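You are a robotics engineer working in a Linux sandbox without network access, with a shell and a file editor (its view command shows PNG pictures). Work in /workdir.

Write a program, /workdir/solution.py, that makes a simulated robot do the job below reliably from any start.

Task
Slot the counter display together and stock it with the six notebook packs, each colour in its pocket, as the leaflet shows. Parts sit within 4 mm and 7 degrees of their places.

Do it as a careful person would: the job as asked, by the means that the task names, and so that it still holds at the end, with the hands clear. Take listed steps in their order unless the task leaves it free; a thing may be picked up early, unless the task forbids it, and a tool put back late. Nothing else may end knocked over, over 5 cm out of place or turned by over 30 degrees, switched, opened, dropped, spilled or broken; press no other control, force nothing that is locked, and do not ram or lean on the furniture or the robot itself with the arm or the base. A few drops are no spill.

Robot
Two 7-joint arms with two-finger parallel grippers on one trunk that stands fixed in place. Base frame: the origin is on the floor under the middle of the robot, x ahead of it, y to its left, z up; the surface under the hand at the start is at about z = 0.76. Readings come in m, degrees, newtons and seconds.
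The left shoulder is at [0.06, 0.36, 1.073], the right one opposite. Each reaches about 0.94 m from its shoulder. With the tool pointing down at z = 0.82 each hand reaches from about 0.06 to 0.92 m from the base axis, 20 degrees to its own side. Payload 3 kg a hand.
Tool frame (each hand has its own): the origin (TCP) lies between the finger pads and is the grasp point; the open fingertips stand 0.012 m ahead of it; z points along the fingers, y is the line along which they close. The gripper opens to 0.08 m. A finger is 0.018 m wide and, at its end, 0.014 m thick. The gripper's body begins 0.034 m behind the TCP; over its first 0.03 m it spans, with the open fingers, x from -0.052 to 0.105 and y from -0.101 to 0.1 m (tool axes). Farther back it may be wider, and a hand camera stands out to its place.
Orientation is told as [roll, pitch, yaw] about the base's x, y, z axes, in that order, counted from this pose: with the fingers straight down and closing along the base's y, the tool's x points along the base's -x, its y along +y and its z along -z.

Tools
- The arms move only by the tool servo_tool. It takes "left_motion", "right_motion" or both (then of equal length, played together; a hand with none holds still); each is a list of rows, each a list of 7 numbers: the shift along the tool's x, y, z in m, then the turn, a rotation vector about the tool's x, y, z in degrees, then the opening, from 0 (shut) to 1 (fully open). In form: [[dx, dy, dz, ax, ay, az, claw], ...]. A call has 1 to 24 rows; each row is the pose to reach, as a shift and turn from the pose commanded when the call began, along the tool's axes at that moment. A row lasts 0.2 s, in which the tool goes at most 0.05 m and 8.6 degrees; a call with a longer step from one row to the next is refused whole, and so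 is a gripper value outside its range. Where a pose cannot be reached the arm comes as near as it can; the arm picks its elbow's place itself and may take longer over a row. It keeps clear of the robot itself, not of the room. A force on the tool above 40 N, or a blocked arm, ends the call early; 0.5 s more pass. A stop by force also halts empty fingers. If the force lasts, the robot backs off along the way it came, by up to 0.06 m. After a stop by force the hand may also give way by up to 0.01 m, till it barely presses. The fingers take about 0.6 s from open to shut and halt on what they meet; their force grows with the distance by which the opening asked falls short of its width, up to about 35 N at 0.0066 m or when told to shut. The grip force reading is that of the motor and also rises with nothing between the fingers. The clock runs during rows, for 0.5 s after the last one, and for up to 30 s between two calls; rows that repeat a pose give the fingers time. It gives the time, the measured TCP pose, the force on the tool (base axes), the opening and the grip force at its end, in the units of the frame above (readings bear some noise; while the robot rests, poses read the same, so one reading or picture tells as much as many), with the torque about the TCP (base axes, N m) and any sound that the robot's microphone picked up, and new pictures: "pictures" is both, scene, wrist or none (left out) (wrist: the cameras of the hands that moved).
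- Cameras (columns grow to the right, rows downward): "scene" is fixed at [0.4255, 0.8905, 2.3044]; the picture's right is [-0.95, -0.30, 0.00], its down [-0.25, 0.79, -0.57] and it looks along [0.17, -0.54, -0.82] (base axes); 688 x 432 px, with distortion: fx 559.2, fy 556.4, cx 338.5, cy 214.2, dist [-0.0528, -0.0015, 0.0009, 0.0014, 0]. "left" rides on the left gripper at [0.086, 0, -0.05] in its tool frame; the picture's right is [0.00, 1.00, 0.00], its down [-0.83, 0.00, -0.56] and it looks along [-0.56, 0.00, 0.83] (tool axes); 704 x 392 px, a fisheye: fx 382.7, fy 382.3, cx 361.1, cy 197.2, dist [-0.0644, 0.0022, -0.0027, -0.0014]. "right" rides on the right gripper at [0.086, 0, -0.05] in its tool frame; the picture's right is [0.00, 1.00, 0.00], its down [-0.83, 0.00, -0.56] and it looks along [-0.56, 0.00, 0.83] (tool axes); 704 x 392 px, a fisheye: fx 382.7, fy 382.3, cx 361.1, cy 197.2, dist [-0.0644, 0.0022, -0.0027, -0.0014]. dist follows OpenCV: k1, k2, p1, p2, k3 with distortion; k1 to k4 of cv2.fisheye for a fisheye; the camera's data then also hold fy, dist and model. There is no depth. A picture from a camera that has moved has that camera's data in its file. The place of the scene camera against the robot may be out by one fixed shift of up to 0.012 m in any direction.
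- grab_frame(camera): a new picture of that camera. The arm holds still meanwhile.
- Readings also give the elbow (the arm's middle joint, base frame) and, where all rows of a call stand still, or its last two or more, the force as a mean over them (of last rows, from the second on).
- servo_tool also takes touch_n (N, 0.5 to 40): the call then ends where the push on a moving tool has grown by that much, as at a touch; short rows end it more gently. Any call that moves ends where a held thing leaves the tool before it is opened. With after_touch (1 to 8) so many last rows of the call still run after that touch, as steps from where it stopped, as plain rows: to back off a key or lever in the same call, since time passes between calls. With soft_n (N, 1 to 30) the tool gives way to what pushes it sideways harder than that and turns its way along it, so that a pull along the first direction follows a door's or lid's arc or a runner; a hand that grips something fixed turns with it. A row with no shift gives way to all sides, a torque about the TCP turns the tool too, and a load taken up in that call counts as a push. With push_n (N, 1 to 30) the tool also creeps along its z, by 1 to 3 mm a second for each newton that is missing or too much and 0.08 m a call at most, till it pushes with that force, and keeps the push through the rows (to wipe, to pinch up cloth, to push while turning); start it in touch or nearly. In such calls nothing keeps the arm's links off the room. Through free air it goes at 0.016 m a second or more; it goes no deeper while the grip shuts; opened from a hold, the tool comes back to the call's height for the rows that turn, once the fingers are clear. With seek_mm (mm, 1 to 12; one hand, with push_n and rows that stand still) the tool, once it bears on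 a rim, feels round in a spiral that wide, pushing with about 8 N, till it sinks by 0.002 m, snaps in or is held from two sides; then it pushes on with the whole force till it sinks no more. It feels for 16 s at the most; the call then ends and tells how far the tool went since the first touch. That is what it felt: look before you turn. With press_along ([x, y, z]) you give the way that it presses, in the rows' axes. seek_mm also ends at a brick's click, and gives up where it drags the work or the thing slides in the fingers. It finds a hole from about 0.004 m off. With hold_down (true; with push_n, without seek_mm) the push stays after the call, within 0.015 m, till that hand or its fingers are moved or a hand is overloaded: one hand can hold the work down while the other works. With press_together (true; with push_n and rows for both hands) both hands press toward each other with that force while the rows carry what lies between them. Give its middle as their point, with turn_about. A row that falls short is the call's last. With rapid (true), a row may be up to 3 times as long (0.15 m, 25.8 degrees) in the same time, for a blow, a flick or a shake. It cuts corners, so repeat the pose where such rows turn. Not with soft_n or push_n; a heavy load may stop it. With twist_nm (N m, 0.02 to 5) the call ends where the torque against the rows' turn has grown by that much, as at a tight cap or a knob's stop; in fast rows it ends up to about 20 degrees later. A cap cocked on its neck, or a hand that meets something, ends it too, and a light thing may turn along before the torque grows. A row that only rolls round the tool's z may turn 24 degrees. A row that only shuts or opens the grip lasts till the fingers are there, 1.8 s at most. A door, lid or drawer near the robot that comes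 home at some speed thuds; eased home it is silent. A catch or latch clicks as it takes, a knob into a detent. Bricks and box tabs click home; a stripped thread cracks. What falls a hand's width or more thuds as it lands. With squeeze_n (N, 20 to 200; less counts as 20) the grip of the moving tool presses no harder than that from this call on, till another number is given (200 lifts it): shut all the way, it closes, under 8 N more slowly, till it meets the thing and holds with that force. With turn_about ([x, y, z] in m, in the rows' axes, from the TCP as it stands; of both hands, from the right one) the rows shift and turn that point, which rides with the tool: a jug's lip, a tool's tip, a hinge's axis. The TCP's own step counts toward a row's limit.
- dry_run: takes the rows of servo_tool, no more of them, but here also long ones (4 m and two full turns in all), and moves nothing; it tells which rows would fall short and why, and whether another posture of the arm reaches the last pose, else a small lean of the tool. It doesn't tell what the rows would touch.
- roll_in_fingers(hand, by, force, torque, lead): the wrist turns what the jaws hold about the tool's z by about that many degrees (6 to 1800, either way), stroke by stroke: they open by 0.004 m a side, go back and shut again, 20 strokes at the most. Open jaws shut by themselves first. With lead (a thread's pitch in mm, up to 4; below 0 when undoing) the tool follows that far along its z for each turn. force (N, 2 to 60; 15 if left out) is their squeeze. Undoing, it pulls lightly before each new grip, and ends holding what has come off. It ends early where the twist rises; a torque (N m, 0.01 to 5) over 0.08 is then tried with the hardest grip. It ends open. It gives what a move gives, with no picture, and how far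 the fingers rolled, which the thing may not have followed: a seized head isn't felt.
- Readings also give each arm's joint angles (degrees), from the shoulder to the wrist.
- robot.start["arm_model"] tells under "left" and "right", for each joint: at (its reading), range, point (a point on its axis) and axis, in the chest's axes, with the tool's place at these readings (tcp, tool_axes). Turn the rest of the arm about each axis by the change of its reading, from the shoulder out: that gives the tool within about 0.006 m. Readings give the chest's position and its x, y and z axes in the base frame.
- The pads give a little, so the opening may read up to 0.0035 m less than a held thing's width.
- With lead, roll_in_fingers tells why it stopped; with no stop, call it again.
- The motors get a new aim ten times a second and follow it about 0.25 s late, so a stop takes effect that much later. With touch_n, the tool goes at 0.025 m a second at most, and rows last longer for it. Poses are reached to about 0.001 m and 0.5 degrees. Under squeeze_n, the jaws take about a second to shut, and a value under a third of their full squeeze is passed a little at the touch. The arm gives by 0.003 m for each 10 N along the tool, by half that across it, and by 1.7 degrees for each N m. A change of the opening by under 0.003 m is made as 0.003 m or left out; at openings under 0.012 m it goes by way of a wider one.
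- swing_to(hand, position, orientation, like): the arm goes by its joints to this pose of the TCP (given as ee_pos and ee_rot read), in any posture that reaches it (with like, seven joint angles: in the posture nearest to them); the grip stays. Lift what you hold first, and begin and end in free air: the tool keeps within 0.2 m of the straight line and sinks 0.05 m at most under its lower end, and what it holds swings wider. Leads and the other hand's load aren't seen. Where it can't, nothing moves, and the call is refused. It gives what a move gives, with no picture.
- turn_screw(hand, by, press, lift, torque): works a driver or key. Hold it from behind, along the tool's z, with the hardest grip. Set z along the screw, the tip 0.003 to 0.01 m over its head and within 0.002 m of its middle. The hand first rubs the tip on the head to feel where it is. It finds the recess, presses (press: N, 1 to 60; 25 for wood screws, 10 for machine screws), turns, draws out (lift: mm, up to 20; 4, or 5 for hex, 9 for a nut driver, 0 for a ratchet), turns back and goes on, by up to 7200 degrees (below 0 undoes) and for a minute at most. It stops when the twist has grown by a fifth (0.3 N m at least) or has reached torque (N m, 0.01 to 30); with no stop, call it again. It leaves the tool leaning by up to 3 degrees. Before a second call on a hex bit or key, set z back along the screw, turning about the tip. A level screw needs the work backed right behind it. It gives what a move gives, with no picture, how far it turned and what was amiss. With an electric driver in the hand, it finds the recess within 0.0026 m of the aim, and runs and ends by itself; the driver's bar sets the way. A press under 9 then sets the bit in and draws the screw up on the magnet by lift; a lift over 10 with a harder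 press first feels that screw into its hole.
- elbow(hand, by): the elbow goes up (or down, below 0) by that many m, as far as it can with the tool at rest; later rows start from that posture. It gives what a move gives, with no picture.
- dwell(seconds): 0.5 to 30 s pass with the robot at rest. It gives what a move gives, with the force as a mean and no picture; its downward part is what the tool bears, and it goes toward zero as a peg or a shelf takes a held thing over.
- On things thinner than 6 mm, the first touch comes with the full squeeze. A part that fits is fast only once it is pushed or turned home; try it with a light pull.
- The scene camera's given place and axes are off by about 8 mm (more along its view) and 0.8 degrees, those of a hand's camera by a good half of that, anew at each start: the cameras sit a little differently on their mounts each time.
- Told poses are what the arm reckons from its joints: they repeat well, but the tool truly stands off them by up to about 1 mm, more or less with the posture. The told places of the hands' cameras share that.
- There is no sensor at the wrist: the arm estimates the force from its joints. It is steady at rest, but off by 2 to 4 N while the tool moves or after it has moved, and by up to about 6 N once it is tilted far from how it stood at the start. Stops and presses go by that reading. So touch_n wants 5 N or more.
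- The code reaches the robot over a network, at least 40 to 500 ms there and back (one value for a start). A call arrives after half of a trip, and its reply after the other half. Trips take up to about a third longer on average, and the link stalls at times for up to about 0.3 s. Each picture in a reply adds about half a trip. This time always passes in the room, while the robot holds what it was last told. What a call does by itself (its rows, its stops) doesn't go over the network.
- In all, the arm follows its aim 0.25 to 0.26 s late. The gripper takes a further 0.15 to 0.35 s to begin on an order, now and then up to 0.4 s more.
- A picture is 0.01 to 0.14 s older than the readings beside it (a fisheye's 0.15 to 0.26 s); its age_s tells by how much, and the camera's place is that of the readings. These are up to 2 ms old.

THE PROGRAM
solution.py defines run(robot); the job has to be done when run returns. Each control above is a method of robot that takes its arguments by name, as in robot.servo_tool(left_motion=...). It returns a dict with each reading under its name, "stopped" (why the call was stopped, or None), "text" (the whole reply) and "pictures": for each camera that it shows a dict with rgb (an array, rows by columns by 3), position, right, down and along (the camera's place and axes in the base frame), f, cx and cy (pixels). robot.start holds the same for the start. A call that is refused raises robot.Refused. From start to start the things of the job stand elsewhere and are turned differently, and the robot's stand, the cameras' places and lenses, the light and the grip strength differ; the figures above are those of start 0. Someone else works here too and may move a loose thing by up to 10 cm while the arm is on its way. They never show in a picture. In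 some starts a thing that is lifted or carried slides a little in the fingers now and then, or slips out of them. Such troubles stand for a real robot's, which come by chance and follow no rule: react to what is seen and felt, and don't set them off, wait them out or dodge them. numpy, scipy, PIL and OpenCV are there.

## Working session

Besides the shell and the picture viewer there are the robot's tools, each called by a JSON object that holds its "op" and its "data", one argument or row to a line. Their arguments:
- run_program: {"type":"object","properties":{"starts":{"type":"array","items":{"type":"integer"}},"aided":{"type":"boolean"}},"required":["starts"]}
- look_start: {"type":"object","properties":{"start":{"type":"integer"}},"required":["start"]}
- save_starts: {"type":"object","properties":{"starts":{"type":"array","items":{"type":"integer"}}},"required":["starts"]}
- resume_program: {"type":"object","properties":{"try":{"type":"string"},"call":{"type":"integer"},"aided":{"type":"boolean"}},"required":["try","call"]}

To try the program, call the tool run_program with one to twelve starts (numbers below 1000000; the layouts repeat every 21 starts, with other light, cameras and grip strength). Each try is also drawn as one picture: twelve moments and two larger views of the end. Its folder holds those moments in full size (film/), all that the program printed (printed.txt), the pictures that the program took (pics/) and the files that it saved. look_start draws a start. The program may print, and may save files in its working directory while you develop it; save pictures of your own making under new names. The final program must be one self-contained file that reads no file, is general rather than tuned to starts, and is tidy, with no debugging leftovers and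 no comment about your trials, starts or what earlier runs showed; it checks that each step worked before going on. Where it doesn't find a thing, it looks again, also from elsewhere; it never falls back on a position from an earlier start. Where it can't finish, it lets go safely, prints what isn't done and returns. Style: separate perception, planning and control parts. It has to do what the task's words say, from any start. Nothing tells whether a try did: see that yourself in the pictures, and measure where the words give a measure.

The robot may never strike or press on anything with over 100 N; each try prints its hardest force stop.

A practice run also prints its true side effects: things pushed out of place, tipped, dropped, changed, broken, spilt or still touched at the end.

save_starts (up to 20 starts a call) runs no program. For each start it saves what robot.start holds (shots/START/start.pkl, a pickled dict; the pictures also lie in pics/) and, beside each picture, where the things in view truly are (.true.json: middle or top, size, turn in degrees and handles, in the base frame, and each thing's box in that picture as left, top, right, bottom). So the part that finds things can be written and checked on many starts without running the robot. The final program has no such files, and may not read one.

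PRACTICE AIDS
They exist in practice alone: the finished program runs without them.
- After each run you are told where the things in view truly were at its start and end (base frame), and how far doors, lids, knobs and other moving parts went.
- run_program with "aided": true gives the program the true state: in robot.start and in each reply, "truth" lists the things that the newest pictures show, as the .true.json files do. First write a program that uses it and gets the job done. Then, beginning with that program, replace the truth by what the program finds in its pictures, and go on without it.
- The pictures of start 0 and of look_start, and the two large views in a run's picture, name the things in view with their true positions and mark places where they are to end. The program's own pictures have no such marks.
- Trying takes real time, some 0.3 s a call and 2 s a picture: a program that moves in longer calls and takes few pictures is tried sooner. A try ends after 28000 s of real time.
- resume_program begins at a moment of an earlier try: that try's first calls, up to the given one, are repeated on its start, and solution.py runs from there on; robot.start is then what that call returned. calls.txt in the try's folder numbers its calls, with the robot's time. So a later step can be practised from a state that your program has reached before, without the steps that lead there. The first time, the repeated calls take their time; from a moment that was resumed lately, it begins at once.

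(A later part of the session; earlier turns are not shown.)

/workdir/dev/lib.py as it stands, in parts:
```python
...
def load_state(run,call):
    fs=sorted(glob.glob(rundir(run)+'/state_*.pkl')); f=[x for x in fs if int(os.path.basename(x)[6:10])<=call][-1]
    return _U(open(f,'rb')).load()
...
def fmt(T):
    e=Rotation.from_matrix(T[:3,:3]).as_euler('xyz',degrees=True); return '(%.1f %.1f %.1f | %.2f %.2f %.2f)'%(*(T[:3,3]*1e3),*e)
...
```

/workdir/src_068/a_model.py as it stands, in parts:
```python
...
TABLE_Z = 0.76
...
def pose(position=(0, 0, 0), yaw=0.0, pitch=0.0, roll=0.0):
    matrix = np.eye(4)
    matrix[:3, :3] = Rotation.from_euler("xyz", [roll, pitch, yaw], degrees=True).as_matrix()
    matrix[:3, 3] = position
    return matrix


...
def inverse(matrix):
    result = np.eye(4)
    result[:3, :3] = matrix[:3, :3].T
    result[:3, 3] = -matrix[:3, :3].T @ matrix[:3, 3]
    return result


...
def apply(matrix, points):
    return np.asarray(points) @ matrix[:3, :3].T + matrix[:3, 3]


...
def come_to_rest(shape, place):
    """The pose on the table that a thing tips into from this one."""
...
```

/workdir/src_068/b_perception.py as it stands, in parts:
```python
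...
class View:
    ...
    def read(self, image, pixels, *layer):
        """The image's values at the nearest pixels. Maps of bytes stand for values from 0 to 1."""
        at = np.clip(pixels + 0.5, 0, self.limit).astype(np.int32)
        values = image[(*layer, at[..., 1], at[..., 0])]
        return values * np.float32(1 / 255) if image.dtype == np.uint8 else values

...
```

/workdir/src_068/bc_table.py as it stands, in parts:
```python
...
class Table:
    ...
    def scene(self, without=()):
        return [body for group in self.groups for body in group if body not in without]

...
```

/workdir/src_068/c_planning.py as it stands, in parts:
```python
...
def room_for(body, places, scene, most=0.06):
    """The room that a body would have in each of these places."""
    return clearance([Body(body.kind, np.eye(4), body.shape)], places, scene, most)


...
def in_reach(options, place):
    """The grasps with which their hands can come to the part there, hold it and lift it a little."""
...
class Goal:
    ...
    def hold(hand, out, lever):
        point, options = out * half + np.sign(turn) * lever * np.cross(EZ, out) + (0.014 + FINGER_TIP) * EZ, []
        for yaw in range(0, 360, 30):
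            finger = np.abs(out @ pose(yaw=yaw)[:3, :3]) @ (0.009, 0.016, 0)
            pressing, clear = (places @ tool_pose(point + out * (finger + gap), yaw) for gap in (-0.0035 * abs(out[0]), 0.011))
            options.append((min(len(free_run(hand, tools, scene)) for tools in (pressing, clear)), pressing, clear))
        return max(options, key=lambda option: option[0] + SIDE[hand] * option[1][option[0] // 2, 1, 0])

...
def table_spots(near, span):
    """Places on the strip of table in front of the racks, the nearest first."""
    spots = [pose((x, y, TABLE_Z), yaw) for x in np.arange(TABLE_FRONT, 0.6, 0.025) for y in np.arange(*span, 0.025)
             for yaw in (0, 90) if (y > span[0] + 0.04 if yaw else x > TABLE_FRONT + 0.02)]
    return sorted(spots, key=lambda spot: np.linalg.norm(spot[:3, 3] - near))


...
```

```bash
cd /workdir; sed -n 330,760p src/c_planning.py
```

```text
        options = found
    return sorted(options, key=lambda grasp: grasp.cost)


def usable(options, place, scene, backs=(0,), least=0.0015):
    """The grasps for which hand and forearm have reach and room with the part at that place."""
    found = []
    options = with_room(in_reach(options, place), place, [*scene, TABLE], backs, least, least + 0.006)
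    for hand in HANDS:
        own = [grasp for grasp in options if grasp.hand == hand]
        if own:
            tools = place @ np.array([grasp.grip for grasp in own])
            rooms = [arm_room(hand, backed_off(tools, back), [*scene, TABLE]) for back in {0, max(backs)}]
            found += itertools.compress(own, np.min(rooms, axis=0) >= 0.005)
    return sorted(found, key=lambda grasp: grasp.cost)


def ways_to_take(part, options, scene, least=0.0015):
    """The grasps with which the part can be taken where it is; those that have snagged come last.
    A board that leans toward the part gives way to the fingers."""
    def snags(grasp):
        return sum(np.abs(grasp.grip - grip).max() < 0.4 and gap_between(grasp.grip, grip)[0] < 0.02 for grip in part.snags)

    leaning = [body for body in scene if body is not part and body.thin and leans(body)]
    firm = [body for body in scene if body is not part and body not in leaning]
    firm += [Body(body.kind, as_gripped(body)) for body in leaning]
    options = usable(options, as_gripped(part), firm, APPROACH, least)
    options = with_room(options, as_gripped(part), leaning, least=-0.006, ample=least)
    return sorted((grasp.changed(part=part, cost=grasp.cost + 2.5 * snags(grasp)) for grasp in options), key=cost_of)


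def too_wide(part):
    """Whether the part lies on a face that the fingers cannot span."""
    return all(abs(part.pose[2, closing]) > 0.9 for _, _, closing in pinches(part.kind))


def hooked(grasp, part, tilt, under):
    """The grasp as it is made by tipping the part up about its far edge, with the tool at that tilt
    and the lower finger that far under the near edge."""
    place = part.pose
    tool, corners = place @ grasp.grip, apply(place, part.shape.corners)
    ahead, lower = unit(tool[:3, 2] * (1, 1, 0)), -np.sign(tool[2, 1])
    pivot = pose(corners[np.argmax(corners @ (ahead - EZ))])
    turns = np.outer(np.linspace(0, tilt_of(tool) - tilt, 16), np.r_[0, 0, 0, np.cross(EZ, ahead)])
    tools = pivot @ step_pose(turns) @ inverse(pivot) @ tool
    tools[:, :3, :3] = tools[-1, :3, :3]
    edge = apply(tool, (0, lower * grasp.width / 2, FINGER_TIP - grasp.depth))
    pad = apply(tools[0], (0, lower * (FULL_OPENING / 2 - 0.002), FINGER_TIP - under))
    tools[:, :3, 3] += np.outer(np.linspace(1, 0, len(tools)), edge - pad)
    tipping = inverse(place) @ tools
    return grasp.changed(part=part, hook=grasp.changed(grip=tipping[0], width=FULL_OPENING, depth=under), tipping=tipping,
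                         cost=grasp.cost - 200 * under + 2.5 * len(part.snags))


def can_hook(grasp, scene):
    part, others = grasp.part, [body for body in scene if body is not grasp.part]
    tipped = part.pose @ grasp.tipping[-1] @ inverse(grasp.grip)
    return bool(usable([grasp.hook], part.pose, [part, *others], HOOK_APPROACH, 0.001)
                and usable([grasp.changed(width=FULL_OPENING)], tipped, others) and room_for(part, tipped, others)[0] > -0.004)


def ways_to_hook(part, scene):
    """A part that lies on its face and juts out over something can be tipped up on the lower finger,
    till it lies along the fingers. The grasps that end so."""
    found = []
    for grasp in all_grasps(part.kind):
        square = abs((part.pose @ grasp.grip)[2, 1]) > 0.9 and np.abs(grasp.grip[:3, 2]).max() > 0.999
        if square and grasp.depth == 0.024 and abs(apply(inverse(grasp.grip), part.shape.middle)[0]) < 0.05:
            hooks = (hooked(grasp, part, tilt, under) for under in (0.024, 0.019) for tilt in (52, 46, 40))
            found += itertools.islice((hook for hook in hooks if can_hook(hook, scene)), 1)
    return sorted(found, key=cost_of)


class Goal:
    """Where a part is to go: its poses there, the things round it, and from how high it may be let go."""

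    def __init__(self, part, place, scene, drop=0.0):
        self.places, self.drop = [place @ turn for turn in turns_of(part)], drop
        self.scene = [body for body in scene if body is not part]

    def ways(self, options, least=0.0015, backs=(0,)):
        """The grasps that suit the goal, each with the pose that it gives the part; the best first."""
        found = [(grasp, place) for place in self.places
                 for grasp in usable(options, raised(place, self.drop), self.scene, backs, least)]
        return sorted(found, key=lambda way: way[0].cost)


def plan_grasp(part, scene, goal=None, least=0.0015):
    """The best plain grasp that has reach and room both where the part is and at its goal."""
    options = ways_to_take(part, plain_grasps(part.kind), scene, least)
    if goal is not None:
        options = [grasp for grasp, _ in goal.ways(options)]
    return options[0] if options else None


def cost_of(grasp):
    return np.inf if grasp is None else grasp.cost


def plan_pick(part, scene, goal):
    """A grasp for a part in any pose: one that suits the goal, or else one that leads to such a grasp
    by way of the table or of the other hand."""
    grasp = plan_grasp(part, scene, goal)
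    if grasp is not None and not part.snags:
        return grasp
    options = ways_to_take(part, all_grasps(part.kind), scene) or ways_to_hook(part, scene)
    others = [body for body in scene if body is not part]
    direct = next((grasp for grasp, _ in goal.ways(options)), None)
    options = [grasp for grasp in options if grasp.cost + 6 < cost_of(direct)]
    if not options:
        return direct
    takers = [grasp for grasp, _ in goal.ways(all_grasps(part.kind))]
    givers = options[:6] + options[6::1 + len(options) // 30]
    stops = [] if direct else plan_stops(part, goal, others)
    ways = itertools.chain((grasp for stop in stops for grasp, _ in stop.ways(options)),
                           (giver for giver in givers if any(meetings(giver, takers, others))),
                           (giver for giver in givers[:12] if any(relays(giver, takers, others))))
    return next(ways, direct)


def plan_stops(part, goal, scene):
    """The ways to stand a riser or a pack on the table for a new grip: first those from which it can
    go to the goal, then those from which it can go to one of these."""
    turns = {"pack": [pose()], "low riser": [pose(), pose(pitch=90)],
             "tall riser": [pose(), pose(pitch=90), pose(roll=90)]}.get(part.kind, [])
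    spots = [spot for spot in table_spots(np.array([0.5, 0, TABLE_Z]), (-0.45, 0.45)) if not yaw_of(spot)]
    rooms = clearance([Body("spot", np.eye(4), Shape().block(0.1, 0.1, 0.15))], spots, scene, 0.1)
    sides = np.array([spot[1, 3] for spot in spots])
    spots = [spots[np.argmax(np.where(side * sides > 0.1, rooms, -1) - 0.01 * np.abs(sides))] for side in SIDE.values()]
    places = [come_to_rest(part.shape, spot @ pose(yaw=yaw) @ turn @ pose(-part.shape.middle))
              for spot in spots for turn in turns for yaw in range(0, 180 if part.reversible else 360, 45)]
    stops = [Goal(part, place, scene) for place in places if room_for(part, place, scene)[0] >= 0.015]

    def grips(ways):
        return {(grasp.hand, grasp.grip.tobytes()): grasp.cost for grasp, _ in ways[::-1]}

    offers, found = {stop: grips(stop.ways(all_grasps(part.kind), 0.003, APPROACH)) for stop in stops}, []
    wanted = grips(goal.ways(all_grasps(part.kind))) if stops else {}
    for _ in range(2):
        costs = {stop: min((cost + wanted[key] for key, cost in offer.items() if key in wanted), default=np.inf)
                 for stop, offer in offers.items() if stop not in found}
        level = sorted((stop for stop in costs if costs[stop] < np.inf), key=costs.get)
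        wanted = {key: cost + costs[stop] for stop in level[::-1] for key, cost in offers[stop].items()}
        found += level
    return found


MEETINGS = np.array([pose((x, y, z), yaw, pitch, roll) for x in (0.45, 0.55, 0.68) for y in (0, 0.13, -0.13)
                     for z in (0.93, 1.02, 1.12) for yaw in both_ways(0, 30) for pitch in both_ways(0, 25)
                     for roll in both_ways(0, 20)])


def meetings(giver, takers, scene):
    """The ways in which one hand can offer its part so that the other gets one of the takers' grasps:
    each as that grasp and the part's pose."""
    part = giver.part
    giving = [body for back in (0, 0.04) for body in hand_bodies(backed_off(giver.grip, back), giver.gape)]
    wrist = apply(giver.grip, (0, 0, -WRIST_TO_TCP))
    takers = [grasp for grasp in takers if grasp.hand != giver.hand
              and np.linalg.norm(apply(grasp.grip, (0, 0, -WRIST_TO_TCP)) - wrist) > WRISTS_APART]
    takers = with_room(takers, np.eye(4), giving, (0, 0.035, STAND_OFF), HANDS_APART, HANDS_APART + 0.006)
    for taker in takers[:6] + takers[6::1 + len(takers) // 14]:
        grips = {grasp.hand: grasp.grip for grasp in (giver, taker)}
        across = unit(apply(grips["left"], (0, 0, -WRIST_TO_TCP)) - apply(grips["right"], (0, 0, -WRIST_TO_TCP)))
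        up = -grips["left"][:3, 2] - grips["right"][:3, 2] + 0.05 * grips["left"][:3, 0] + 0.04 * grips["right"][:3, 0]
        up = unit(up - (up @ across) * across)
        frame = pose((giver.grip + taker.grip)[:3, 3] / 2)
        frame[:3, :3] = np.transpose([np.cross(across, up), across, up])
        places = MEETINGS @ inverse(frame)
        able, strain = np.ones(len(places), bool), 3 * places[:, 2, 3] + 2 * np.abs(places[:, 1, 3])
        for hand, back in itertools.product(HANDS, (0, STAND_OFF)):
            tools = backed_off(places @ grips[hand], back)
            arm = Wrist(hand, tools)
            able &= reaches(hand, tools) & (tilt_of(tools) < 100)
            strain += (tilt_of(tools) / 70) ** 2 + ((arm.bend - 70) / 70) ** 2 + (arm.twist / TWIST_SPAN) ** 4
        movers = [Body(part.kind, np.eye(4)), *giving, *hand_bodies(backed_off(taker.grip, 0.03), FULL_OPENING)]
        places = places[able][np.argsort(strain[able])[:60]]
        places = places[clearance(movers, places, [*scene, TABLE]) >= 0.05]
        if len(places):
            yield taker.changed(part=part), places[0]


def relays(giver, takers, scene):
    """The meetings after which the first hand can take the part back with one of the takers' grasps."""
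    firm = [grasp for grasp in all_grasps(giver.part.kind) if grasp.depth > 0.02]
    return (meeting for meeting in meetings(giver, firm, scene) if any(meetings(meeting[0], takers, scene)))


def cautious_steps(distance, narrows):
    """Steps along a way; they are shortest round the depths at which something may be met."""
    depths = np.linspace(0, distance, int(np.ceil(max(distance, 0) / 0.0011)) + 1)[1:]
    near = np.abs(depths[:, None] - narrows).min(1) < 0.0045
    return depths[near | (np.arange(len(depths))[::-1] % 3 == 0)]


POST_LEAN, POST_INSET = 8.0, 0.003


def post_corner(hand):
    """Toward which corner of its hole a post is led: the back one on the hand's own side."""
    return np.array([-SIDE[hand], 1.0, 0])


def entering_pose(kind, place, hand):
    """How a part goes down toward its place: a panel with its back corner first, a post leaning
    with one corner well inside the hole, and a part for a pocket a little off the back wall."""
    if kind == "panel":
        corner = pose((0.07, 0, 0))
        return place @ corner @ pose(pitch=2.5) @ inverse(corner)
    if kind == "post":
        way = post_corner(hand)
        corner = pose(place[:3, 3] + way * POST_SIDE / 2)
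        return corner @ step_pose([*-way * POST_INSET, *np.cross(EZ, way) * POST_LEAN]) @ inverse(corner) @ place
    return pose((0, -0.0015 * (kind in POCKETED), 0)) @ place


def plan_true_up(post, place, scene, hands):
    """A wide grasp round the top of a leaning post, were it upright, that closes along its lean."""
    closing = np.argmax(np.abs((inverse(place) @ post.pose)[:2, 2]))
    options = [grasp.changed(width=0.032) for grasp in all_grasps("post")
               if grasp.hand in hands and abs(grasp.grip[closing, 1]) > 0.9 and grasp.grip[2, 3] > POST_LENGTH - 0.02]
    return next(iter(usable(options, place, scene, (0, STAND_OFF))), None)


def looking_pose(target, bearing, distance, dip=CAMERA_DIP, tilt=0.0):
    """The tool's pose whose camera sees the target from that far, along that bearing and dip."""
    tool = tool_pose((0, 0, 0), bearing, -tilt)
    ray = pose(yaw=bearing, pitch=dip)[:3, 0]
    return pose(target - distance * ray - apply(tool, CAMERA_IN_TOOL)) @ tool


def plan_lookout(hand, target, bearings, scene, keep_off=(), distances=(0.24, 0.28, 0.32, 0.36, 0.4, 0.45),
                 slants=((45, 0), (35, 12), (60, 0))):
    """Where an empty hand can stand to see the target: near to it, and along a liked bearing."""
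    options = itertools.product(enumerate(bearings), enumerate(distances), enumerate(slants))
    movers = hand_movers(FULL_OPENING)
    for (_, bearing), (_, distance), (_, slant) in sorted(options, key=lambda o: sum(rank for rank, _ in o)):
        tool = looking_pose(target, bearing, distance, *slant)
        if (reaches(hand, tool) and tool[2, 3] > TABLE_Z + 0.06 and clearance(movers, tool, scene)[0] >= 0.03
                and clearance(movers, tool, keep_off, 0.08)[0] >= 0.07):
            return tool
    return None


TABLE_FRONT = 0.39                              # no thing is set down nearer than this
OVERHANGS = (0.09, 0.06, 0.045, 0.035, 0.027)    # from the middle of a part that juts out, to the table's edge
DRAG_LAG = 0.006                                # of a part behind the aim of the fingertip that draws it
SITE_X, SITE_YAW = 0.53, -90.0
SITE_SHIFT, SITE_TURN = 0.018, 6.0              # how near to the site is near enough
TURNING_ROOM = 0.055                            # the plinth is turned this much nearer, away from the racks


def plan_site(plinth, scene):
    """Where the display is to be built: facing the robot, in reach of both hands, clear of the racks."""
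    sites = [pose((SITE_X, y, TABLE_Z), SITE_YAW) for y in np.arange(-0.12, 0.121, 0.01)]
    deep = Body("plinth", pose((0, 0.05, 0)), Shape().block(*plinth.shape.size[:2] + (0, 0.1), PLINTH_TOP))
    room = clearance([deep], sites, scene, 0.06)
    return sites[int(np.argmax(room - 0.2 * np.abs([site[1, 3] for site in sites])))]


def turn_to(place, goal):
    return wrap(yaw_of(goal) - yaw_of(place))


def swept_by(plinth, site):
    """The room that the plinth takes on its way to the site, and with the fingertips that turn it there."""
    shift, turn = site[:3, 3] - plinth.pose[:3, 3], turn_to(plinth.pose, site)
    wide = Shape().block(*plinth.shape.size[:2] + 0.04 * (abs(turn) > SITE_TURN), PLINTH_TOP)
    return ([Body("plinth", pose(shift * share) @ plinth.pose) for share in np.linspace(0, 1, 6)]
            + [Body("plinth", site @ pose(yaw=-turn * share), wide) for share in np.linspace(0, 1, 2 + int(abs(turn) / 12))])


def leading(flags):
    """How many of the flags are set, from the first one on."""
    return int(np.argmin(np.r_[flags, False]))


def free_run(hand, tools, scene):
    """The first of these poses, as far as the shut hand and its arm have reach and room."""
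    tools = np.array(tools)
    free = (clearance(hand_movers(0.0), tools, scene, 0.01) >= 0.008) & (arm_room(hand, tools, scene) >= 0.01)
    return tools[:leading(reaches(hand, tools) & free)]


def plan_drag(plinth, site, scene):
    """Fingertips on the plinth's leading rim draw it toward the site; it lags a little behind them.
    Returns the hand and its poses."""
    shift = 1.06 * (site[:3, 3] - plinth.pose[:3, 3])
    heading, rim = unit(shift @ plinth.pose[:3, :3]), plinth.shape.size[:2] / 2 - 0.017
    point = apply(plinth.pose, heading / np.max(np.abs(heading[:2]) / rim) + (PLINTH_TOP + FINGER_TIP) * EZ)
    runs = [(hand, free_run(hand, [tool_pose(point + shift * share, yaw * SIDE[hand])
                                   for share in np.linspace(0, 1, 20)], scene))
            for hand, yaw in itertools.product(HANDS, (-90, -45, -135, 0))]
    return max(((hand, run) for hand, run in runs if len(run) > 3), default=None,
               key=lambda option: len(option[1]) - Wrist(option[0], option[1][0]).stretch)


def plan_carry(plinth, site, scene):
    """Both hands take the plinth between their shut fingertips, and turn and slide it toward the site as far as they
    can. At its long sides they keep apart by pushing near opposite corners, which serves only to turn it.
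    Returns each hand's poses, which begin and end clear of the plinth, and its last pose."""
    turn, half, shift = turn_to(plinth.pose, site), plinth.shape.size / 2, site[:3, 3] - plinth.pose[:3, 3]
    places = np.array([pose(shift * min(1, share * max(1, abs(turn) / 30))) @ plinth.pose @ pose(yaw=turn * share)
                       for share in np.linspace(0, 1, 3 + int(abs(turn) / 3 + np.linalg.norm(shift) / 0.01))])

    def hold(hand, out, lever):
        point, options = out * half + np.sign(turn) * lever * np.cross(EZ, out) + (0.014 + FINGER_TIP) * EZ, []
        for yaw in range(0, 360, 30):
            finger = np.abs(out @ pose(yaw=yaw)[:3, :3]) @ (0.009, 0.016, 0)
            pressing, clear = (places @ tool_pose(point + out * (finger + gap), yaw) for gap in (-0.0035 * abs(out[0]), 0.011))
            options.append((min(len(free_run(hand, tools, scene)) for tools in (pressing, clear)), pressing, clear))
        return max(options, key=lambda option: option[0] + SIDE[hand] * option[1][option[0] // 2, 1, 0])

    plans, holds = [], [(EX, 0), (EX, 0.04), (EX, 0.07)] + [(EY, 0.085), (EY, 0.11)] * bool(abs(turn) >= SITE_TURN)
    for (out, lever), sign in itertools.product(holds, (1, -1)):
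        counts, pressing, clear = zip(*(hold(hand, sign * SIDE[hand] * out, lever) for hand in HANDS))
        count = min(*counts, leading(arms_apart(*pressing) >= ARMS_APART))
        if count >= 3 and pressing[0][0, 1, 3] > pressing[1][0, 1, 3]:
            paths = [[*(blend(off[0], on[0], share) for share in (0.35, 0.65, 0.85, 1)), *on[:count], on[count - 1], off[count - 1]]
                     for on, off in zip(pressing, clear)]
            plans.append((dict(zip(HANDS, paths)), places[count - 1]))
    return max(plans, key=lambda plan: len(plan[0]["left"]), default=None)


def from_edges(point):
    """How far the point is from the table's front edge, and from its right one."""
    return apply(inverse(TABLE.pose), point)[:2]


def plan_touch(part, shifts, scene):
    """A hand and its poses, to draw the part through these shifts with a fingertip on its leading half."""
    for lead in (0.02, 0.035, 0):
        over = part.middle + lead * unit(shifts[-1, :3, 3]) + 0.3 * EZ
        shares = [free_share(point, (point - 0.6 * EZ)[None], part, 0.003)[0]
                  for point in over + 0.007 * np.array([EX, EY, -EX, -EY])]
        if max(shares) == 1 or from_edges(apply(shifts[-1], over)).min() < min(OVERHANGS) - 1.1 * DRAG_LAG:
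            continue
        top = over + (FINGER_TIP - 0.6 * min(shares) - 0.003) * EZ
        for hand, tilt, yaw in itertools.product(sorted(HANDS, key=lambda hand: -SIDE[hand] * top[1]),
                                                 (0, 10, 20, 30), range(0, 360, 15)):
            path = shifts @ tool_pose(top, yaw, -tilt)
            if len(free_run(hand, path, scene)) == len(path):
                return hand, path
    return None


def plan_nudge(part, scene, handy, over_edge=False):
    """A part that cannot be gripped where it lies is drawn to a place where it is handy, on the table or partly
    over its edge, along a way on which it does not tip over. Returns the hand and its poses."""
    others, flat = [body for body in scene if body is not part], come_to_rest(part.shape, part.pose)
    size, least = part.shape.size, min(0.008, room_for(part, part.pose, others)[0] - 0.001)
    ways = [pose(yaw=yaw)[:3, :3] @ flat[:3, np.argmin(np.abs(flat[2, :3]) - size)] for yaw in range(0, 360, 15 if over_edge else 30)]
    ways = [way for way in ways if np.max(np.abs(way @ flat[:3, :3]) / size) * (np.abs(flat[2, :3]) @ size) < 0.62]
    if over_edge:
        moves = [way * np.min((from_edges(part.middle) - left) / np.maximum(-way[:2], 1e-6)) for way in ways for left in OVERHANGS
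                 if from_edges(part.middle).min() > left + 0.003]
        moves = sorted((move for move in moves if np.linalg.norm(move) < 0.45), key=np.linalg.norm)
    else:
        moves = [way * distance for distance in (0.02, 0.04, 0.06, 0.08, 0.11, 0.14, 0.18, 0.23) for way in ways
                 if (part.middle + way * distance)[0] >= TABLE_FRONT and from_edges(part.middle + way * distance)[1] > 0.08]
    for move in moves:
        shares, moved = np.linspace(0, 1, max(11, int(np.linalg.norm(move) / 0.015))), copy.copy(part)
        shifts = np.array([pose(move * share) for share in shares])
        moved.pose = shifts[-1] @ flat
        if room_for(part, shifts @ part.pose, others).min() >= least and room_for(part, moved.pose, others)[0] >= 0.008:
            plan = plan_touch(part, np.array([pose((move + DRAG_LAG * unit(move)) * share) for share in shares]), others)
            if plan and handy(moved, others):
                return plan
    return None


def table_spots(near, span):
    """Places on the strip of table in front of the racks, the nearest first."""
    spots = [pose((x, y, TABLE_Z), yaw) for x in np.arange(TABLE_FRONT, 0.6, 0.025) for y in np.arange(*span, 0.025)
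             for yaw in (0, 90) if (y > span[0] + 0.04 if yaw else x > TABLE_FRONT + 0.02)]
    return sorted(spots, key=lambda spot: np.linalg.norm(spot[:3, 3] - near))


def plan_aside(hold, held, scene):
    """A free spot for a part that is held in that pose, with its lowest face on the table."""
    level = come_to_rest(hold.part.shape, held)
    middle = apply(level, hold.part.shape.middle)
    places = np.array(table_spots(middle, (-0.6, 0.6))) @ pose((-middle[0], -middle[1], -TABLE_Z)) @ level
    rooms = room_for(hold.part, places, scene)
    return next((place for margin in (0.055, 0.02) for place in places[rooms >= margin]
                 if usable([hold], place, scene)), None)


SMALL_PULL, SMALL_TURN = 0.04, 20.0             # well short of putting a rack out of place


def plan_pull(rack, home, scene):
    """Where a rack is to be drawn so that its parts can be taken. The board rack goes back to its
    home later; the others stay, and are drawn only a little."""
    base, origin, yaw = rack[0], home[:3, 3], yaw_of(home)
    if base.kind == "post stand":
        way = unit((SHOULDER["left" if origin[1] > 0 else "right"] - origin) * (1, 1, 0))
        turn = np.clip(wrap(np.degrees(np.arctan2(way[1], way[0])) + 90 - yaw, 180), -SMALL_TURN, SMALL_TURN)
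        places = (pose(origin + way * SMALL_PULL * shift, yaw + turn * share)
                  for shift in (1, 0.75, 0.5) for share in (1, 0.5, 0))
    else:
        pulls = np.arange(0.025, 0.24, 0.01) if base.kind == "board rack" else (0.03, SMALL_PULL)
        places = (home @ pose((0, -pull, 0)) for spare in (0.03, 0.012, 0.002) for pull in pulls
                  if all_handy(rack, home @ pose((0, spare - pull, 0)), scene))
    place = next((place for place in places if room_for(base, place, scene)[0] >= 0.008
                  and plan_handle(rack, place, scene)), base.pose)
    distance, angle = gap_between(base.pose, place)
    return place if distance > 0.005 or angle > 4 else None


def all_handy(rack, place, scene):
    """Whether the rack's parts could be taken from straight above, were it at that place."""
    motion = place @ inverse(rack[0].pose)
    return all(usable([grasp for grasp in plain_grasps(part.kind) if tilt_of(grasp.grip) < 1], motion @ as_gripped(part), scene)
               for part in rack[1:])


def plan_handle(rack, place, scene):
    """The foremost part by which the rack can be slid to that place, and the grasp for it."""
    for part in sorted(rack[1:], key=lambda part: part.middle[0]):
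        options = ways_to_take(part, plain_grasps(part.kind), [*scene, *rack])
        for grasp in usable(options, place @ inverse(rack[0].pose) @ as_gripped(part), scene):
            return grasp.changed(part=part)
    return None
```

```bash
cd /workdir; cat > dev/p6.py <<'E'
exec(open('/workdir/dev/lib.py').read())
j=load_state('069',989); hold=j.held['right']; held=j.arms.aim['right']@inverse(hold.grip); scene=j.table.scene()
print(fmt(held)); level=come_to_rest(hold.part.shape,held); print(fmt(level))
middle = apply(level, hold.part.shape.middle)
places = np.array(table_spots(middle, (-0.6, 0.6))) @ pose((-middle[0], -middle[1], -TABLE_Z)) @ level
rooms = room_for(hold.part, places, scene); print(len(places), (rooms>0.055).sum(), (rooms>0.02).sum())
print([len(in_reach([hold],p)) for p in places[rooms>0.02]][:50])
print(fmt(places[0]), fmt(places[0]@hold.grip))
E
python dev/p6.py; grep -n "def come_to_rest" -A32 src/*.py
```

```text
(585.2 -1.1 836.0 | 8.15 8.00 1.17)
(585.1 107.6 767.0 | 90.00 0.00 8.11)
798 214 324
[0, 0, 0, 0, 0, 0, 0, 0, 0, 0, 0, 0, 0, 0, 0, 0, 0, 0, 0, 0, 0, 0, 0, 0, 0, 0, 0, 0, 0, 0, 0, 0, 0, 0, 0, 0, 0, 0, 0, 0, 0, 0, 0, 0, 0, 0, 0, 0, 0, 0]
(572.0 101.5 767.0 | 90.00 0.00 8.11) (597.1 -124.7 767.0 | -90.00 -0.00 -3.89)
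src/a_model.py:392:def come_to_rest(shape, place):
src/a_model.py-393-    """The pose on the table that a thing tips into from this one."""
src/a_model.py-394-    up = place[:3, np.argmax(np.abs(place[2, :3]) / shape.size)]
src/a_model.py-395-    turn = Rotation.align_vectors([EZ], [up * np.sign(up[2])])[0].as_rotvec(degrees=True)
src/a_model.py-396-    middle = pose(apply(place, shape.middle))
src/a_model.py-397-    place = middle @ step_pose([0, 0, 0, *turn]) @ inverse(middle) @ place
src/a_model.py-398-    return raised(place, TABLE_Z - apply(place, shape.corners)[:, 2].min())
src/a_model.py-399-
src/a_model.py-400-
src/a_model.py-401-def stood_up(place):
src/a_model.py-402-    """The pose of a part that leans a little, set upright on its foot. Other poses stay."""
src/a_model.py-403-    return pose(place[:3, 3], yaw_of(place)) if place[2, 2] > np.cos(np.radians(7)) else place
src/a_model.py-404-
src/a_model.py-405-
src/a_model.py-406-def as_gripped(part):
src/a_model.py-407-    """The pose in which a part is gripped: the fingers set a leaning plate upright on their way in."""
src/a_model.py-408-    lean = np.degrees(np.arcsin(np.clip(part.pose[2, 1], -1, 1)))
src/a_model.py-409-    return part.pose @ pose(roll=-lean) if part.thin and abs(lean) < 7 and part.pose[2, 2] > 0.9 else part.pose
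src/a_model.py-410-
src/a_model.py-411-
src/a_model.py-412-def leans(part):
src/a_model.py-413-    return part.pose[2, 2] < np.cos(np.radians(1.2))
src/a_model.py-414-
src/a_model.py-415-
src/a_model.py-416-def loaded(kind, contents=()):
src/a_model.py-417-    """A thing that stands on the table, followed by the things that it holds."""
src/a_model.py-418-    return [Body(kind, np.eye(4)), *(Body(part, place) for part, place in contents)]
src/a_model.py-419-
src/a_model.py-420-
src/a_model.py-421-def move_bodies(bodies, motion):
src/a_model.py-422-    for body in bodies:
src/a_model.py-423-        body.pose = rigid(motion @ body.pose)
src/a_model.py-424-
```

```bash
cd /workdir; bash dev/L.sh 064 49 85 135 220; echo; bash dev/L.sh 064 51 50 100 220; cat src/d_control.py
```

```text
[ 85 240.3] . {'t': 8.0} STOP row 20 (left hand): touch l [0.4653 0.2835 0.7924] F[0.4, 0.1, -1.8] w0.0296
[ 85 240.3] lower 37.0 left 2.2
[ 89 252.7] unwind left [-62.3, -31.9, 27.4, 148.3, 15.9, 61.6, -46.7] -> [13.4, -39.1, -42.7, 147.6, -28.0, 65.9, -10.1] 4.0s
[ 91 255.0] unwind right [8.2, -36.4, -38.3, 147.9, -24.2, 64.2, -13.2] -> [8.2, -36.4, -38.3, 147.9, -24.2, 64.2, -13.2] 1.2s
[ 96 271.4] . {'t': 10} l [0.4466 0.093 0.7861] F[1.0, 0.7, 1.2] w0.0 r [ 0.5156 -0.1991 0.7863] F[0.3, 0.7, -1.0] w0.0
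[ 96 271.4] two hands 10 Q [54.6, 22.7, -16.5, 141.1, 20.7, 18.1, -57.3] [47.0, 25.3, -23.3, 137.9, 27.7, 21.0, -103.7] F [1. 0.7 1.2] [ 0.3 0.7 -1. ] miss 0.2 0.3
[ 97 275.1] two hands 14 Q [49.0, 24.5, -13.9, 137.0, 16.7, 20.1, -69.5] [50.6, 21.5, -25.2, 145.9, 33.2, 16.8, -95.1] F [ 1.7 0. -0.5] [-1.5 0.1 -2. ] miss 0.5 0.5
[ 97 275.1] expected (475.0 -60.0 760.0 | -0.00 -0.00 -90.00)
[ 98 276.6] two hands 3 Q [52.3, 13.5, -18.7, 139.0, 8.8, 28.4, -63.7] [60.6, 8.3, -39.3, 149.1, 12.7, 24.8, -80.0] F [-0.5 0.2 -2.1] [-0.4 0.4 -1.6] miss 0.6 0.5
[ 102 287.6] turned True (475.7 -59.1 760.0 | -0.00 -0.00 -87.80)
[ 102 287.6] turn from (475.7 -59.1 760.0 | -0.00 -0.00 -87.80)
[ 104 293.1] unwind left [8.0, -36.2, -38.1, 147.9, -24.1, 64.2, -13.3] -> [13.2, -38.9, -42.5, 147.5, -27.8, 66.0, -10.1] 1.3s
[ 106 300.2] unwind right [23.7, -46.0, -50.4, 146.6, -36.2, 70.9, -2.7] -> [8.5, -36.5, -38.5, 147.8, -24.5, 64.3, -12.8] 2.3s
[ 110 314.6] . {'t': 10} l [0.4701 0.0904 0.7861] F[0.5, 2.1, -0.3] w0.0 r [ 0.4814 -0.2087 0.7862] F[-0.8, 0.2, -0.1] w0.0
[ 110 314.6] two hands 10 Q [55.1, 25.1, -18.4, 137.0, 22.0, 20.5, -70.2] [46.7, 21.5, -21.9, 144.7, 28.1, 17.2, -93.0] F [ 0.5 2.1 -0.3] [-0.8 0.2 -0.1] miss 0.4 0.3
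[ 111 317.6] . {} STOP row 11 (left hand): the force on the tool passed its limit a l [0.4993 0.0851 0.7858] F[-2.1, 1.7, -1.0] w0.0099 r [ 0.504 -0.204 0.7852] F[-1.0, -0.1, -1.6] w0.0
[ 111 317.6] two hands 15 Q [53.9, 28.0, -19.1, 131.5, 22.5, 23.6, -72.3] [45.8, 23.9, -22.0, 140.5, 27.0, 19.1, -91.5] F [-2.1 1.7 -1. ] [-1. -0.1 -1.6] miss 32.3 28.2
[ 111 317.6] expected (530.0 -60.0 760.0 | -0.00 -0.00 -90.00)
[ 112 319.1] two hands 3 Q [57.8, 17.7, -24.6, 133.6, 14.0, 31.3, -66.1] [52.5, 12.2, -31.2, 143.0, 13.5, 27.2, -81.4] F [-0.3 -2.2 1.5] [ 0.1 -0.3 -1.9] miss 0.7 0.4
[ 116 330.3] turned True (489.3 -59.8 760.0 | -0.00 -0.00 -87.79)
[ 116 330.3] turn from (489.3 -59.8 760.0 | -0.00 -0.00 -87.79)
[ 118 335.9] unwind left [13.5, -38.7, -42.6, 147.3, -27.8, 65.8, -10.2] -> [12.2, -38.3, -41.7, 147.6, -27.2, 65.5, -10.9] 1.2s
[ 120 341.6] unwind right [21.2, -44.0, -48.9, 146.8, -34.1, 69.3, -5.0] -> [8.4, -36.6, -38.6, 147.9, -24.3, 64.3, -13.2] 1.6s
[ 124 356.1] . {'t': 10} l [0.4832 0.0898 0.7859] F[0.1, -1.4, -1.1] w0.0 r [ 0.4947 -0.2091 0.7864] F[-0.9, -0.5, 0.7] w0.0
[ 124 356.1] two hands 10 Q [52.5, 26.0, -17.1, 134.8, 20.4, 21.5, -69.9] [45.6, 22.7, -21.8, 142.4, 26.5, 18.3, -92.0] F [ 0.1 -1.4 -1.1] [-0.9 -0.5 0.7] miss 0.4 0.7
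[ 125 359.9] two hands 13 Q [49.0, 30.0, -17.5, 127.4, 20.9, 25.2, -75.0] [44.0, 26.0, -22.9, 136.5, 27.7, 21.5, -92.7] F [0.7 0.2 0.4] [-1. -1.2 -1.4] miss 0.4 0.5
[ 125 359.9] expected (530.0 -60.0 760.0 | -0.00 -0.00 -90.00)
[ 126 361.4] two hands 3 Q [52.1, 20.0, -21.9, 129.5, 13.9, 32.5, -70.1] [49.9, 15.0, -30.9, 138.9, 15.9, 29.0, -84.1] F [ 0.5 0.8 -0.1] [-0.9 -0.5 -2.4] miss 0.8 0.4
[ 131 373.3] turned True (512.7 -60.1 760.0 | -0.00 -0.00 -88.97)
[ 131 373.3] ===== calibrate

[ 54 137.2] . {'t': 6} STOP row 11 (right hand): touch r [ 0.6879 -0.054 0.7984] F[0.9, 0.2, 2.7] w0.0
[ 54 137.2] lower 16.0 left 9.0
[ 55 142.3] . {'push_n': 16, 'press_along': [-0.003490651415223732, 0.0017453177327606357, 0.9999923845803573]} r [ 0.3834 -0.0621 0.7983] F[15.3, 1.3, 16.3] w0.0
[ 55 142.3] expected (463.8 -60.4 760.0 | 0.00 0.00 -77.53)
[ 59 149.8] confirm plinth True (-1.03 0.55 -0.00 | 0.00 0.00 -0.06) sup 0.94
[ 59 149.8] dragged to (469.5 -56.9 760.0 | -0.00 -0.00 -76.34)
[ 59 149.8] turn from (469.5 -56.9 760.0 | -0.00 -0.00 -76.34)
[ 61 155.6] unwind left [-12.6, -30.2, -19.4, 148.7, -11.1, 60.5, -24.0] -> [13.5, -39.0, -42.8, 147.5, -28.0, 65.9, -10.0] 1.8s
[ 63 162.1] unwind right [-47.6, -28.8, 13.3, 148.5, 7.8, 60.2, -39.9] -> [13.2, -38.9, -42.5, 147.5, -27.9, 65.8, -10.0] 2.7s
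[ 68 178.5] . {'t': 10} l [0.4346 0.0887 0.7854] F[-0.5, 1.6, 0.6] w0.0 r [ 0.5049 -0.2027 0.7864] F[1.3, 1.5, 0.5] w0.0
[ 68 178.5] two hands 10 Q [54.6, 21.9, -15.3, 142.6, 19.1, 17.1, -54.2] [54.0, 25.7, -29.0, 139.5, 35.2, 21.4, -109.4] F [-0.5 1.6 0.6] [1.3 1.5 0.5] miss 0.8 0.4
[ 69 180.7] . {} STOP row 8 (left hand): the force on the tool passed its limit at l [0.4383 0.0835 0.7848] F[-1.1, 1.3, -0.1] w0.0 r [ 0.5008 -0.1983 0.7861] F[-0.4, 1.1, -0.3] w0.0
[ 69 180.7] two hands 14 Q [54.5, 22.6, -15.1, 141.2, 18.4, 18.0, -54.4] [55.0, 25.5, -29.2, 139.9, 34.9, 21.0, -106.8] F [-1.1 1.3 -0.1] [-0.4 1.1 -0.3] miss 38.5 30.7
[ 69 180.7] expected (475.0 -60.0 760.0 | -0.00 -0.00 -90.00)
[ 70 182.1] two hands 3 Q [58.8, 11.0, -21.5, 143.3, 8.3, 27.0, -47.0] [63.8, 13.6, -41.1, 142.9, 18.6, 28.1, -94.9] F [1.6 0.1 0.3] [ 1.2 0.3 -1.2] miss 0.7 0.4
[ 74 192.2] turned True (469.3 -59.1 760.0 | -0.00 -0.00 -77.38)
[ 74 192.2] turn from (469.3 -59.1 760.0 | -0.00 -0.00 -77.38)
[ 76 196.9] unwind left [13.3, -38.3, -42.5, 147.1, -27.5, 65.9, -10.4] -> [11.8, -37.9, -41.2, 147.5, -26.6, 65.6, -11.2] 1.0s
[ 78 202.3] unwind right [27.0, -48.3, -53.0, 145.9, -38.6, 72.8, -1.4] -> [13.2, -38.8, -42.6, 147.5, -27.6, 65.9, -10.2] 1.4s
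[ 82 216.5] . {'t': 10} l [0.4368 0.0868 0.7859] F[0.2, 1.3, 1.6] w0.0 r [ 0.5021 -0.2054 0.7862] F[0.6, 0.1, 0.9] w0.0
[ 82 216.5] two hands 10 Q [53.0, 22.0, -14.0, 142.1, 17.3, 17.5, -54.1] [53.9, 25.4, -28.9, 140.2, 35.9, 20.9, -109.3] F [0.2 1.3 1.6] [0.6 0.1 0.9] miss 0.5 0.2
[ 83 219.9] two hands 13 Q [46.0, 24.1, -11.3, 137.3, 14.1, 19.3, -67.4] [58.4, 23.4, -31.9, 145.0, 39.6, 19.0, -99.3] F [1.9 1. 0.7] [0.7 1.8 1. ] miss 1.1 0.5
[ 83 219.9] expected (475.0 -60.0 760.0 | -0.00 -0.00 -90.00)
[ 84 221.4] two hands 3 Q [50.9, 13.4, -17.3, 139.1, 8.4, 28.1, -63.2] [71.4, 10.1, -49.1, 148.6, 17.4, 25.8, -83.1] F [-0.6 0.8 1.3] [ 0.9 1. -0.2] miss 0.6 0.7
[ 89 232.6] turned True (473.8 -61.8 760.0 | -0.00 -0.00 -87.92)
[ 89 232.6] turn from (473.8 -61.8 760.0 | -0.00 -0.00 -87.92)
[ 91 236.9] unwind left [6.3, -35.6, -36.6, 148.0, -22.8, 63.8, -14.5] -> [13.3, -38.9, -42.5, 147.5, -27.7, 65.9, -10.3] 1.2s
[ 93 242.1] unwind right [28.3, -49.8, -54.0, 145.8, -39.9, 73.8, 0.0] -> [13.3, -39.0, -42.7, 147.6, -28.0, 65.8, -10.1] 1.4s
[ 97 256.3] . {'t': 10} l [0.4688 0.0878 0.7864] F[0.7, 0.4, 2.1] w0.0 r [ 0.4791 -0.212 0.7862] F[-0.1, 1.1, -0.3] w0.0
[ 97 256.3] two hands 10 Q [55.4, 25.0, -18.4, 137.0, 22.9, 20.5, -70.8] [52.7, 22.4, -27.0, 144.8, 34.1, 18.0, -97.6] F [0.7 0.4 2.1] [-0.1 1.1 -0.3] miss 0.6 0.4
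[ 98 260.1] two hands 15 Q [50.9, 30.3, -19.2, 127.3, 22.2, 25.6, -76.1] [49.9, 27.5, -28.1, 135.8, 34.2, 23.2, -97.5] F [0.9 1.5 2.3] [1.5 1.7 0. ] miss 0.6 0.7
[ 98 260.1] expected (530.0 -60.0 760.0 | -0.00 -0.00 -90.00)
[ 99 261.5] two hands 3 Q [54.2, 20.6, -24.0, 129.2, 14.8, 32.9, -71.0] [57.0, 16.5, -37.7, 138.5, 20.8, 30.0, -87.7] F [0.5 2.2 0.7] [ 2.5 1.2 -0.8] miss 0.6 0.5


# ======================================================================================
# CONTROL
# ======================================================================================

GIVE = 0.0004                                   # of an arm, for each newton
PLAIN_POSTURE = [30, -30, 0, 140, 0, 65, 30]


class Trouble(Exception):
    """A step did not go as planned."""


class FellShort(Trouble):
    """A hand came only near to its goal."""


class Arms:
    """Moves the arms through poses of the base frame, and keeps their latest readings."""

    ROWS = 22

    def __init__(self, robot):
        self.robot, self.state = robot, robot.start
        self.aim = {hand: self.tool(hand) for hand in HANDS}
        self.claw = {hand: min(1.0, self.opening(hand) / FULL_OPENING) for hand in HANDS}
        self.gripping = set()

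    def call(self, control, **arguments):
        try:
            return getattr(self.robot, control)(**arguments)
        except self.robot.Refused as refusal:
            raise Trouble(f"the robot refused: {refusal}") from refusal

    def tool(self, hand):
        roll, pitch, yaw = self.state[f"{hand}_ee_rot"]
        return pose(self.state[f"{hand}_ee_pos"], yaw, pitch, roll) @ DOWN

    def opening(self, hand):
        return self.state[f"{hand}_gripper_width"]

    def force(self, hand):
        return np.array(self.state[f"{hand}_contact_force"])

    def holds(self, hand):
        """Whether something keeps the fingers wider apart than they were told."""
        return self.opening(hand) > self.claw[hand] * FULL_OPENING + 0.0018

    def picture(self, hand):
        return self.call("grab_frame", camera=hand)["pictures"][hand]

    def play(self, pieces, **options):
        motions = {f"{hand}_motion": [[*pose_step(inverse(self.aim[hand]) @ tool).tolist(), self.claw[hand]]
                                      for tool in piece] for hand, piece in pieces.items()}
        self.state = self.call("servo_tool", **motions, **options)
        for hand, piece in pieces.items():
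            self.aim[hand] = self.tool(hand) if self.state["stopped"] else piece[-1]

    def follow(self, paths, **options):
        """Takes each hand through its poses, one row each. Returns why it stopped early, if so."""
        for first in range(0, max(map(len, paths.values())), self.ROWS):
            self.play({hand: path[first:first + self.ROWS] for hand, path in paths.items()}, **options)
            for hand in self.gripping:
                if not self.holds(hand):
                    raise Trouble(f"the {hand} hand has lost what it held")
            if self.state["stopped"]:
                return self.state["stopped"]
        return None

    def travel(self, hand, path):
        """A move through free air."""
        stopped = self.follow({hand: path})
        distance, angle = gap_between(self.tool(hand), path[-1])
        if not stopped and (distance > 0.002 or angle > 1):
            self.aim[hand] = self.tool(hand)
            stopped = self.follow({hand: leg(hand, self.aim[hand], path[-1]) + path[-1:]})
            distance, angle = gap_between(self.tool(hand), path[-1])
        if stopped:
            raise Trouble(f"the {hand} hand was {stopped}")
        if distance > 0.008 or angle > 3:
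            self.aim[hand] = self.tool(hand)
            raise FellShort(f"the {hand} hand fell short of its goal")
        self.aim[hand] = blend(self.aim[hand], self.tool(hand), 0.3)

    def straight(self, hand, goal, step=0.03):
        self.travel(hand, leg(hand, self.aim[hand], goal, step))

    def wound_up(self, hand):
        """Whether the elbow has wandered off to one side."""
        return not -80 < self.state[f"{hand}_joint angles"][2] < 25

    def unwind(self, hand, tool):
        """Takes up the plain posture for this pose; the hand may swing wide meanwhile."""
        turn = Rotation.from_matrix((tool @ DOWN)[:3, :3]).as_euler("xyz", degrees=True)
        self.state = self.call("swing_to", hand=hand, position=tool[:3, 3].tolist(), orientation=turn.tolist(),
                               like=PLAIN_POSTURE)
        self.aim[hand] = self.tool(hand) if self.state["stopped"] else tool

    def settle(self, hand, goal, point, tolerance=0.0003):
        """Goes to the pose, then trims it till a point of the tool's frame reads as in place."""
        self.straight(hand, goal, 0.015)
        for _ in range(3):
            miss = apply(goal, point) - apply(self.tool(hand), point)
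            if np.linalg.norm(miss) < tolerance:
                break
            self.follow({hand: [pose(0.8 * miss) @ self.aim[hand]] * 2})

    def probe(self, hand, shifts, newtons=8.0):
        """Moves through shifts from the present aim till the tool touches. Tells whether it did."""
        return self.follow({hand: [pose(shift) @ self.aim[hand] for shift in shifts]}, touch_n=newtons) is not None

    def wiggle(self, hand, frame, width):
        """Presses down lightly while the tool sways along and about the axes of a level frame."""
        phases = np.linspace(0, 2 * np.pi, self.ROWS + 1)[1:]
        sways = [pose((0.5 * width * np.sin(3 * phase), width * np.sin(2 * phase), 0), 200 * width * np.sin(3 * phase))
                 for phase in phases]
        self.follow({hand: [frame @ sway @ inverse(frame) @ self.aim[hand] for sway in sways]},
                    push_n=7, press_along=(-self.aim[hand][2, :3]).tolist())
        self.aim[hand] = raised(self.tool(hand), -GIVE * max(0, self.force(hand)[2]))

    def draw(self, hand, shifts, newtons):
        """Presses down on what the hand touches while it makes these shifts."""
        path = [pose(shift) @ self.aim[hand] for shift in shifts]
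        self.follow({hand: path[:1] * 2 + path}, push_n=newtons, press_along=(-self.aim[hand][2, :3]).tolist())
        self.aim[hand] = self.tool(hand)

    def set_opening(self, hand, width, squeeze=200):
        claw = float(np.clip(width / FULL_OPENING, 0, 1))
        if claw != self.claw[hand]:
            self.claw[hand] = claw
            self.play({hand: [self.aim[hand]] * 2}, squeeze_n=squeeze)
```

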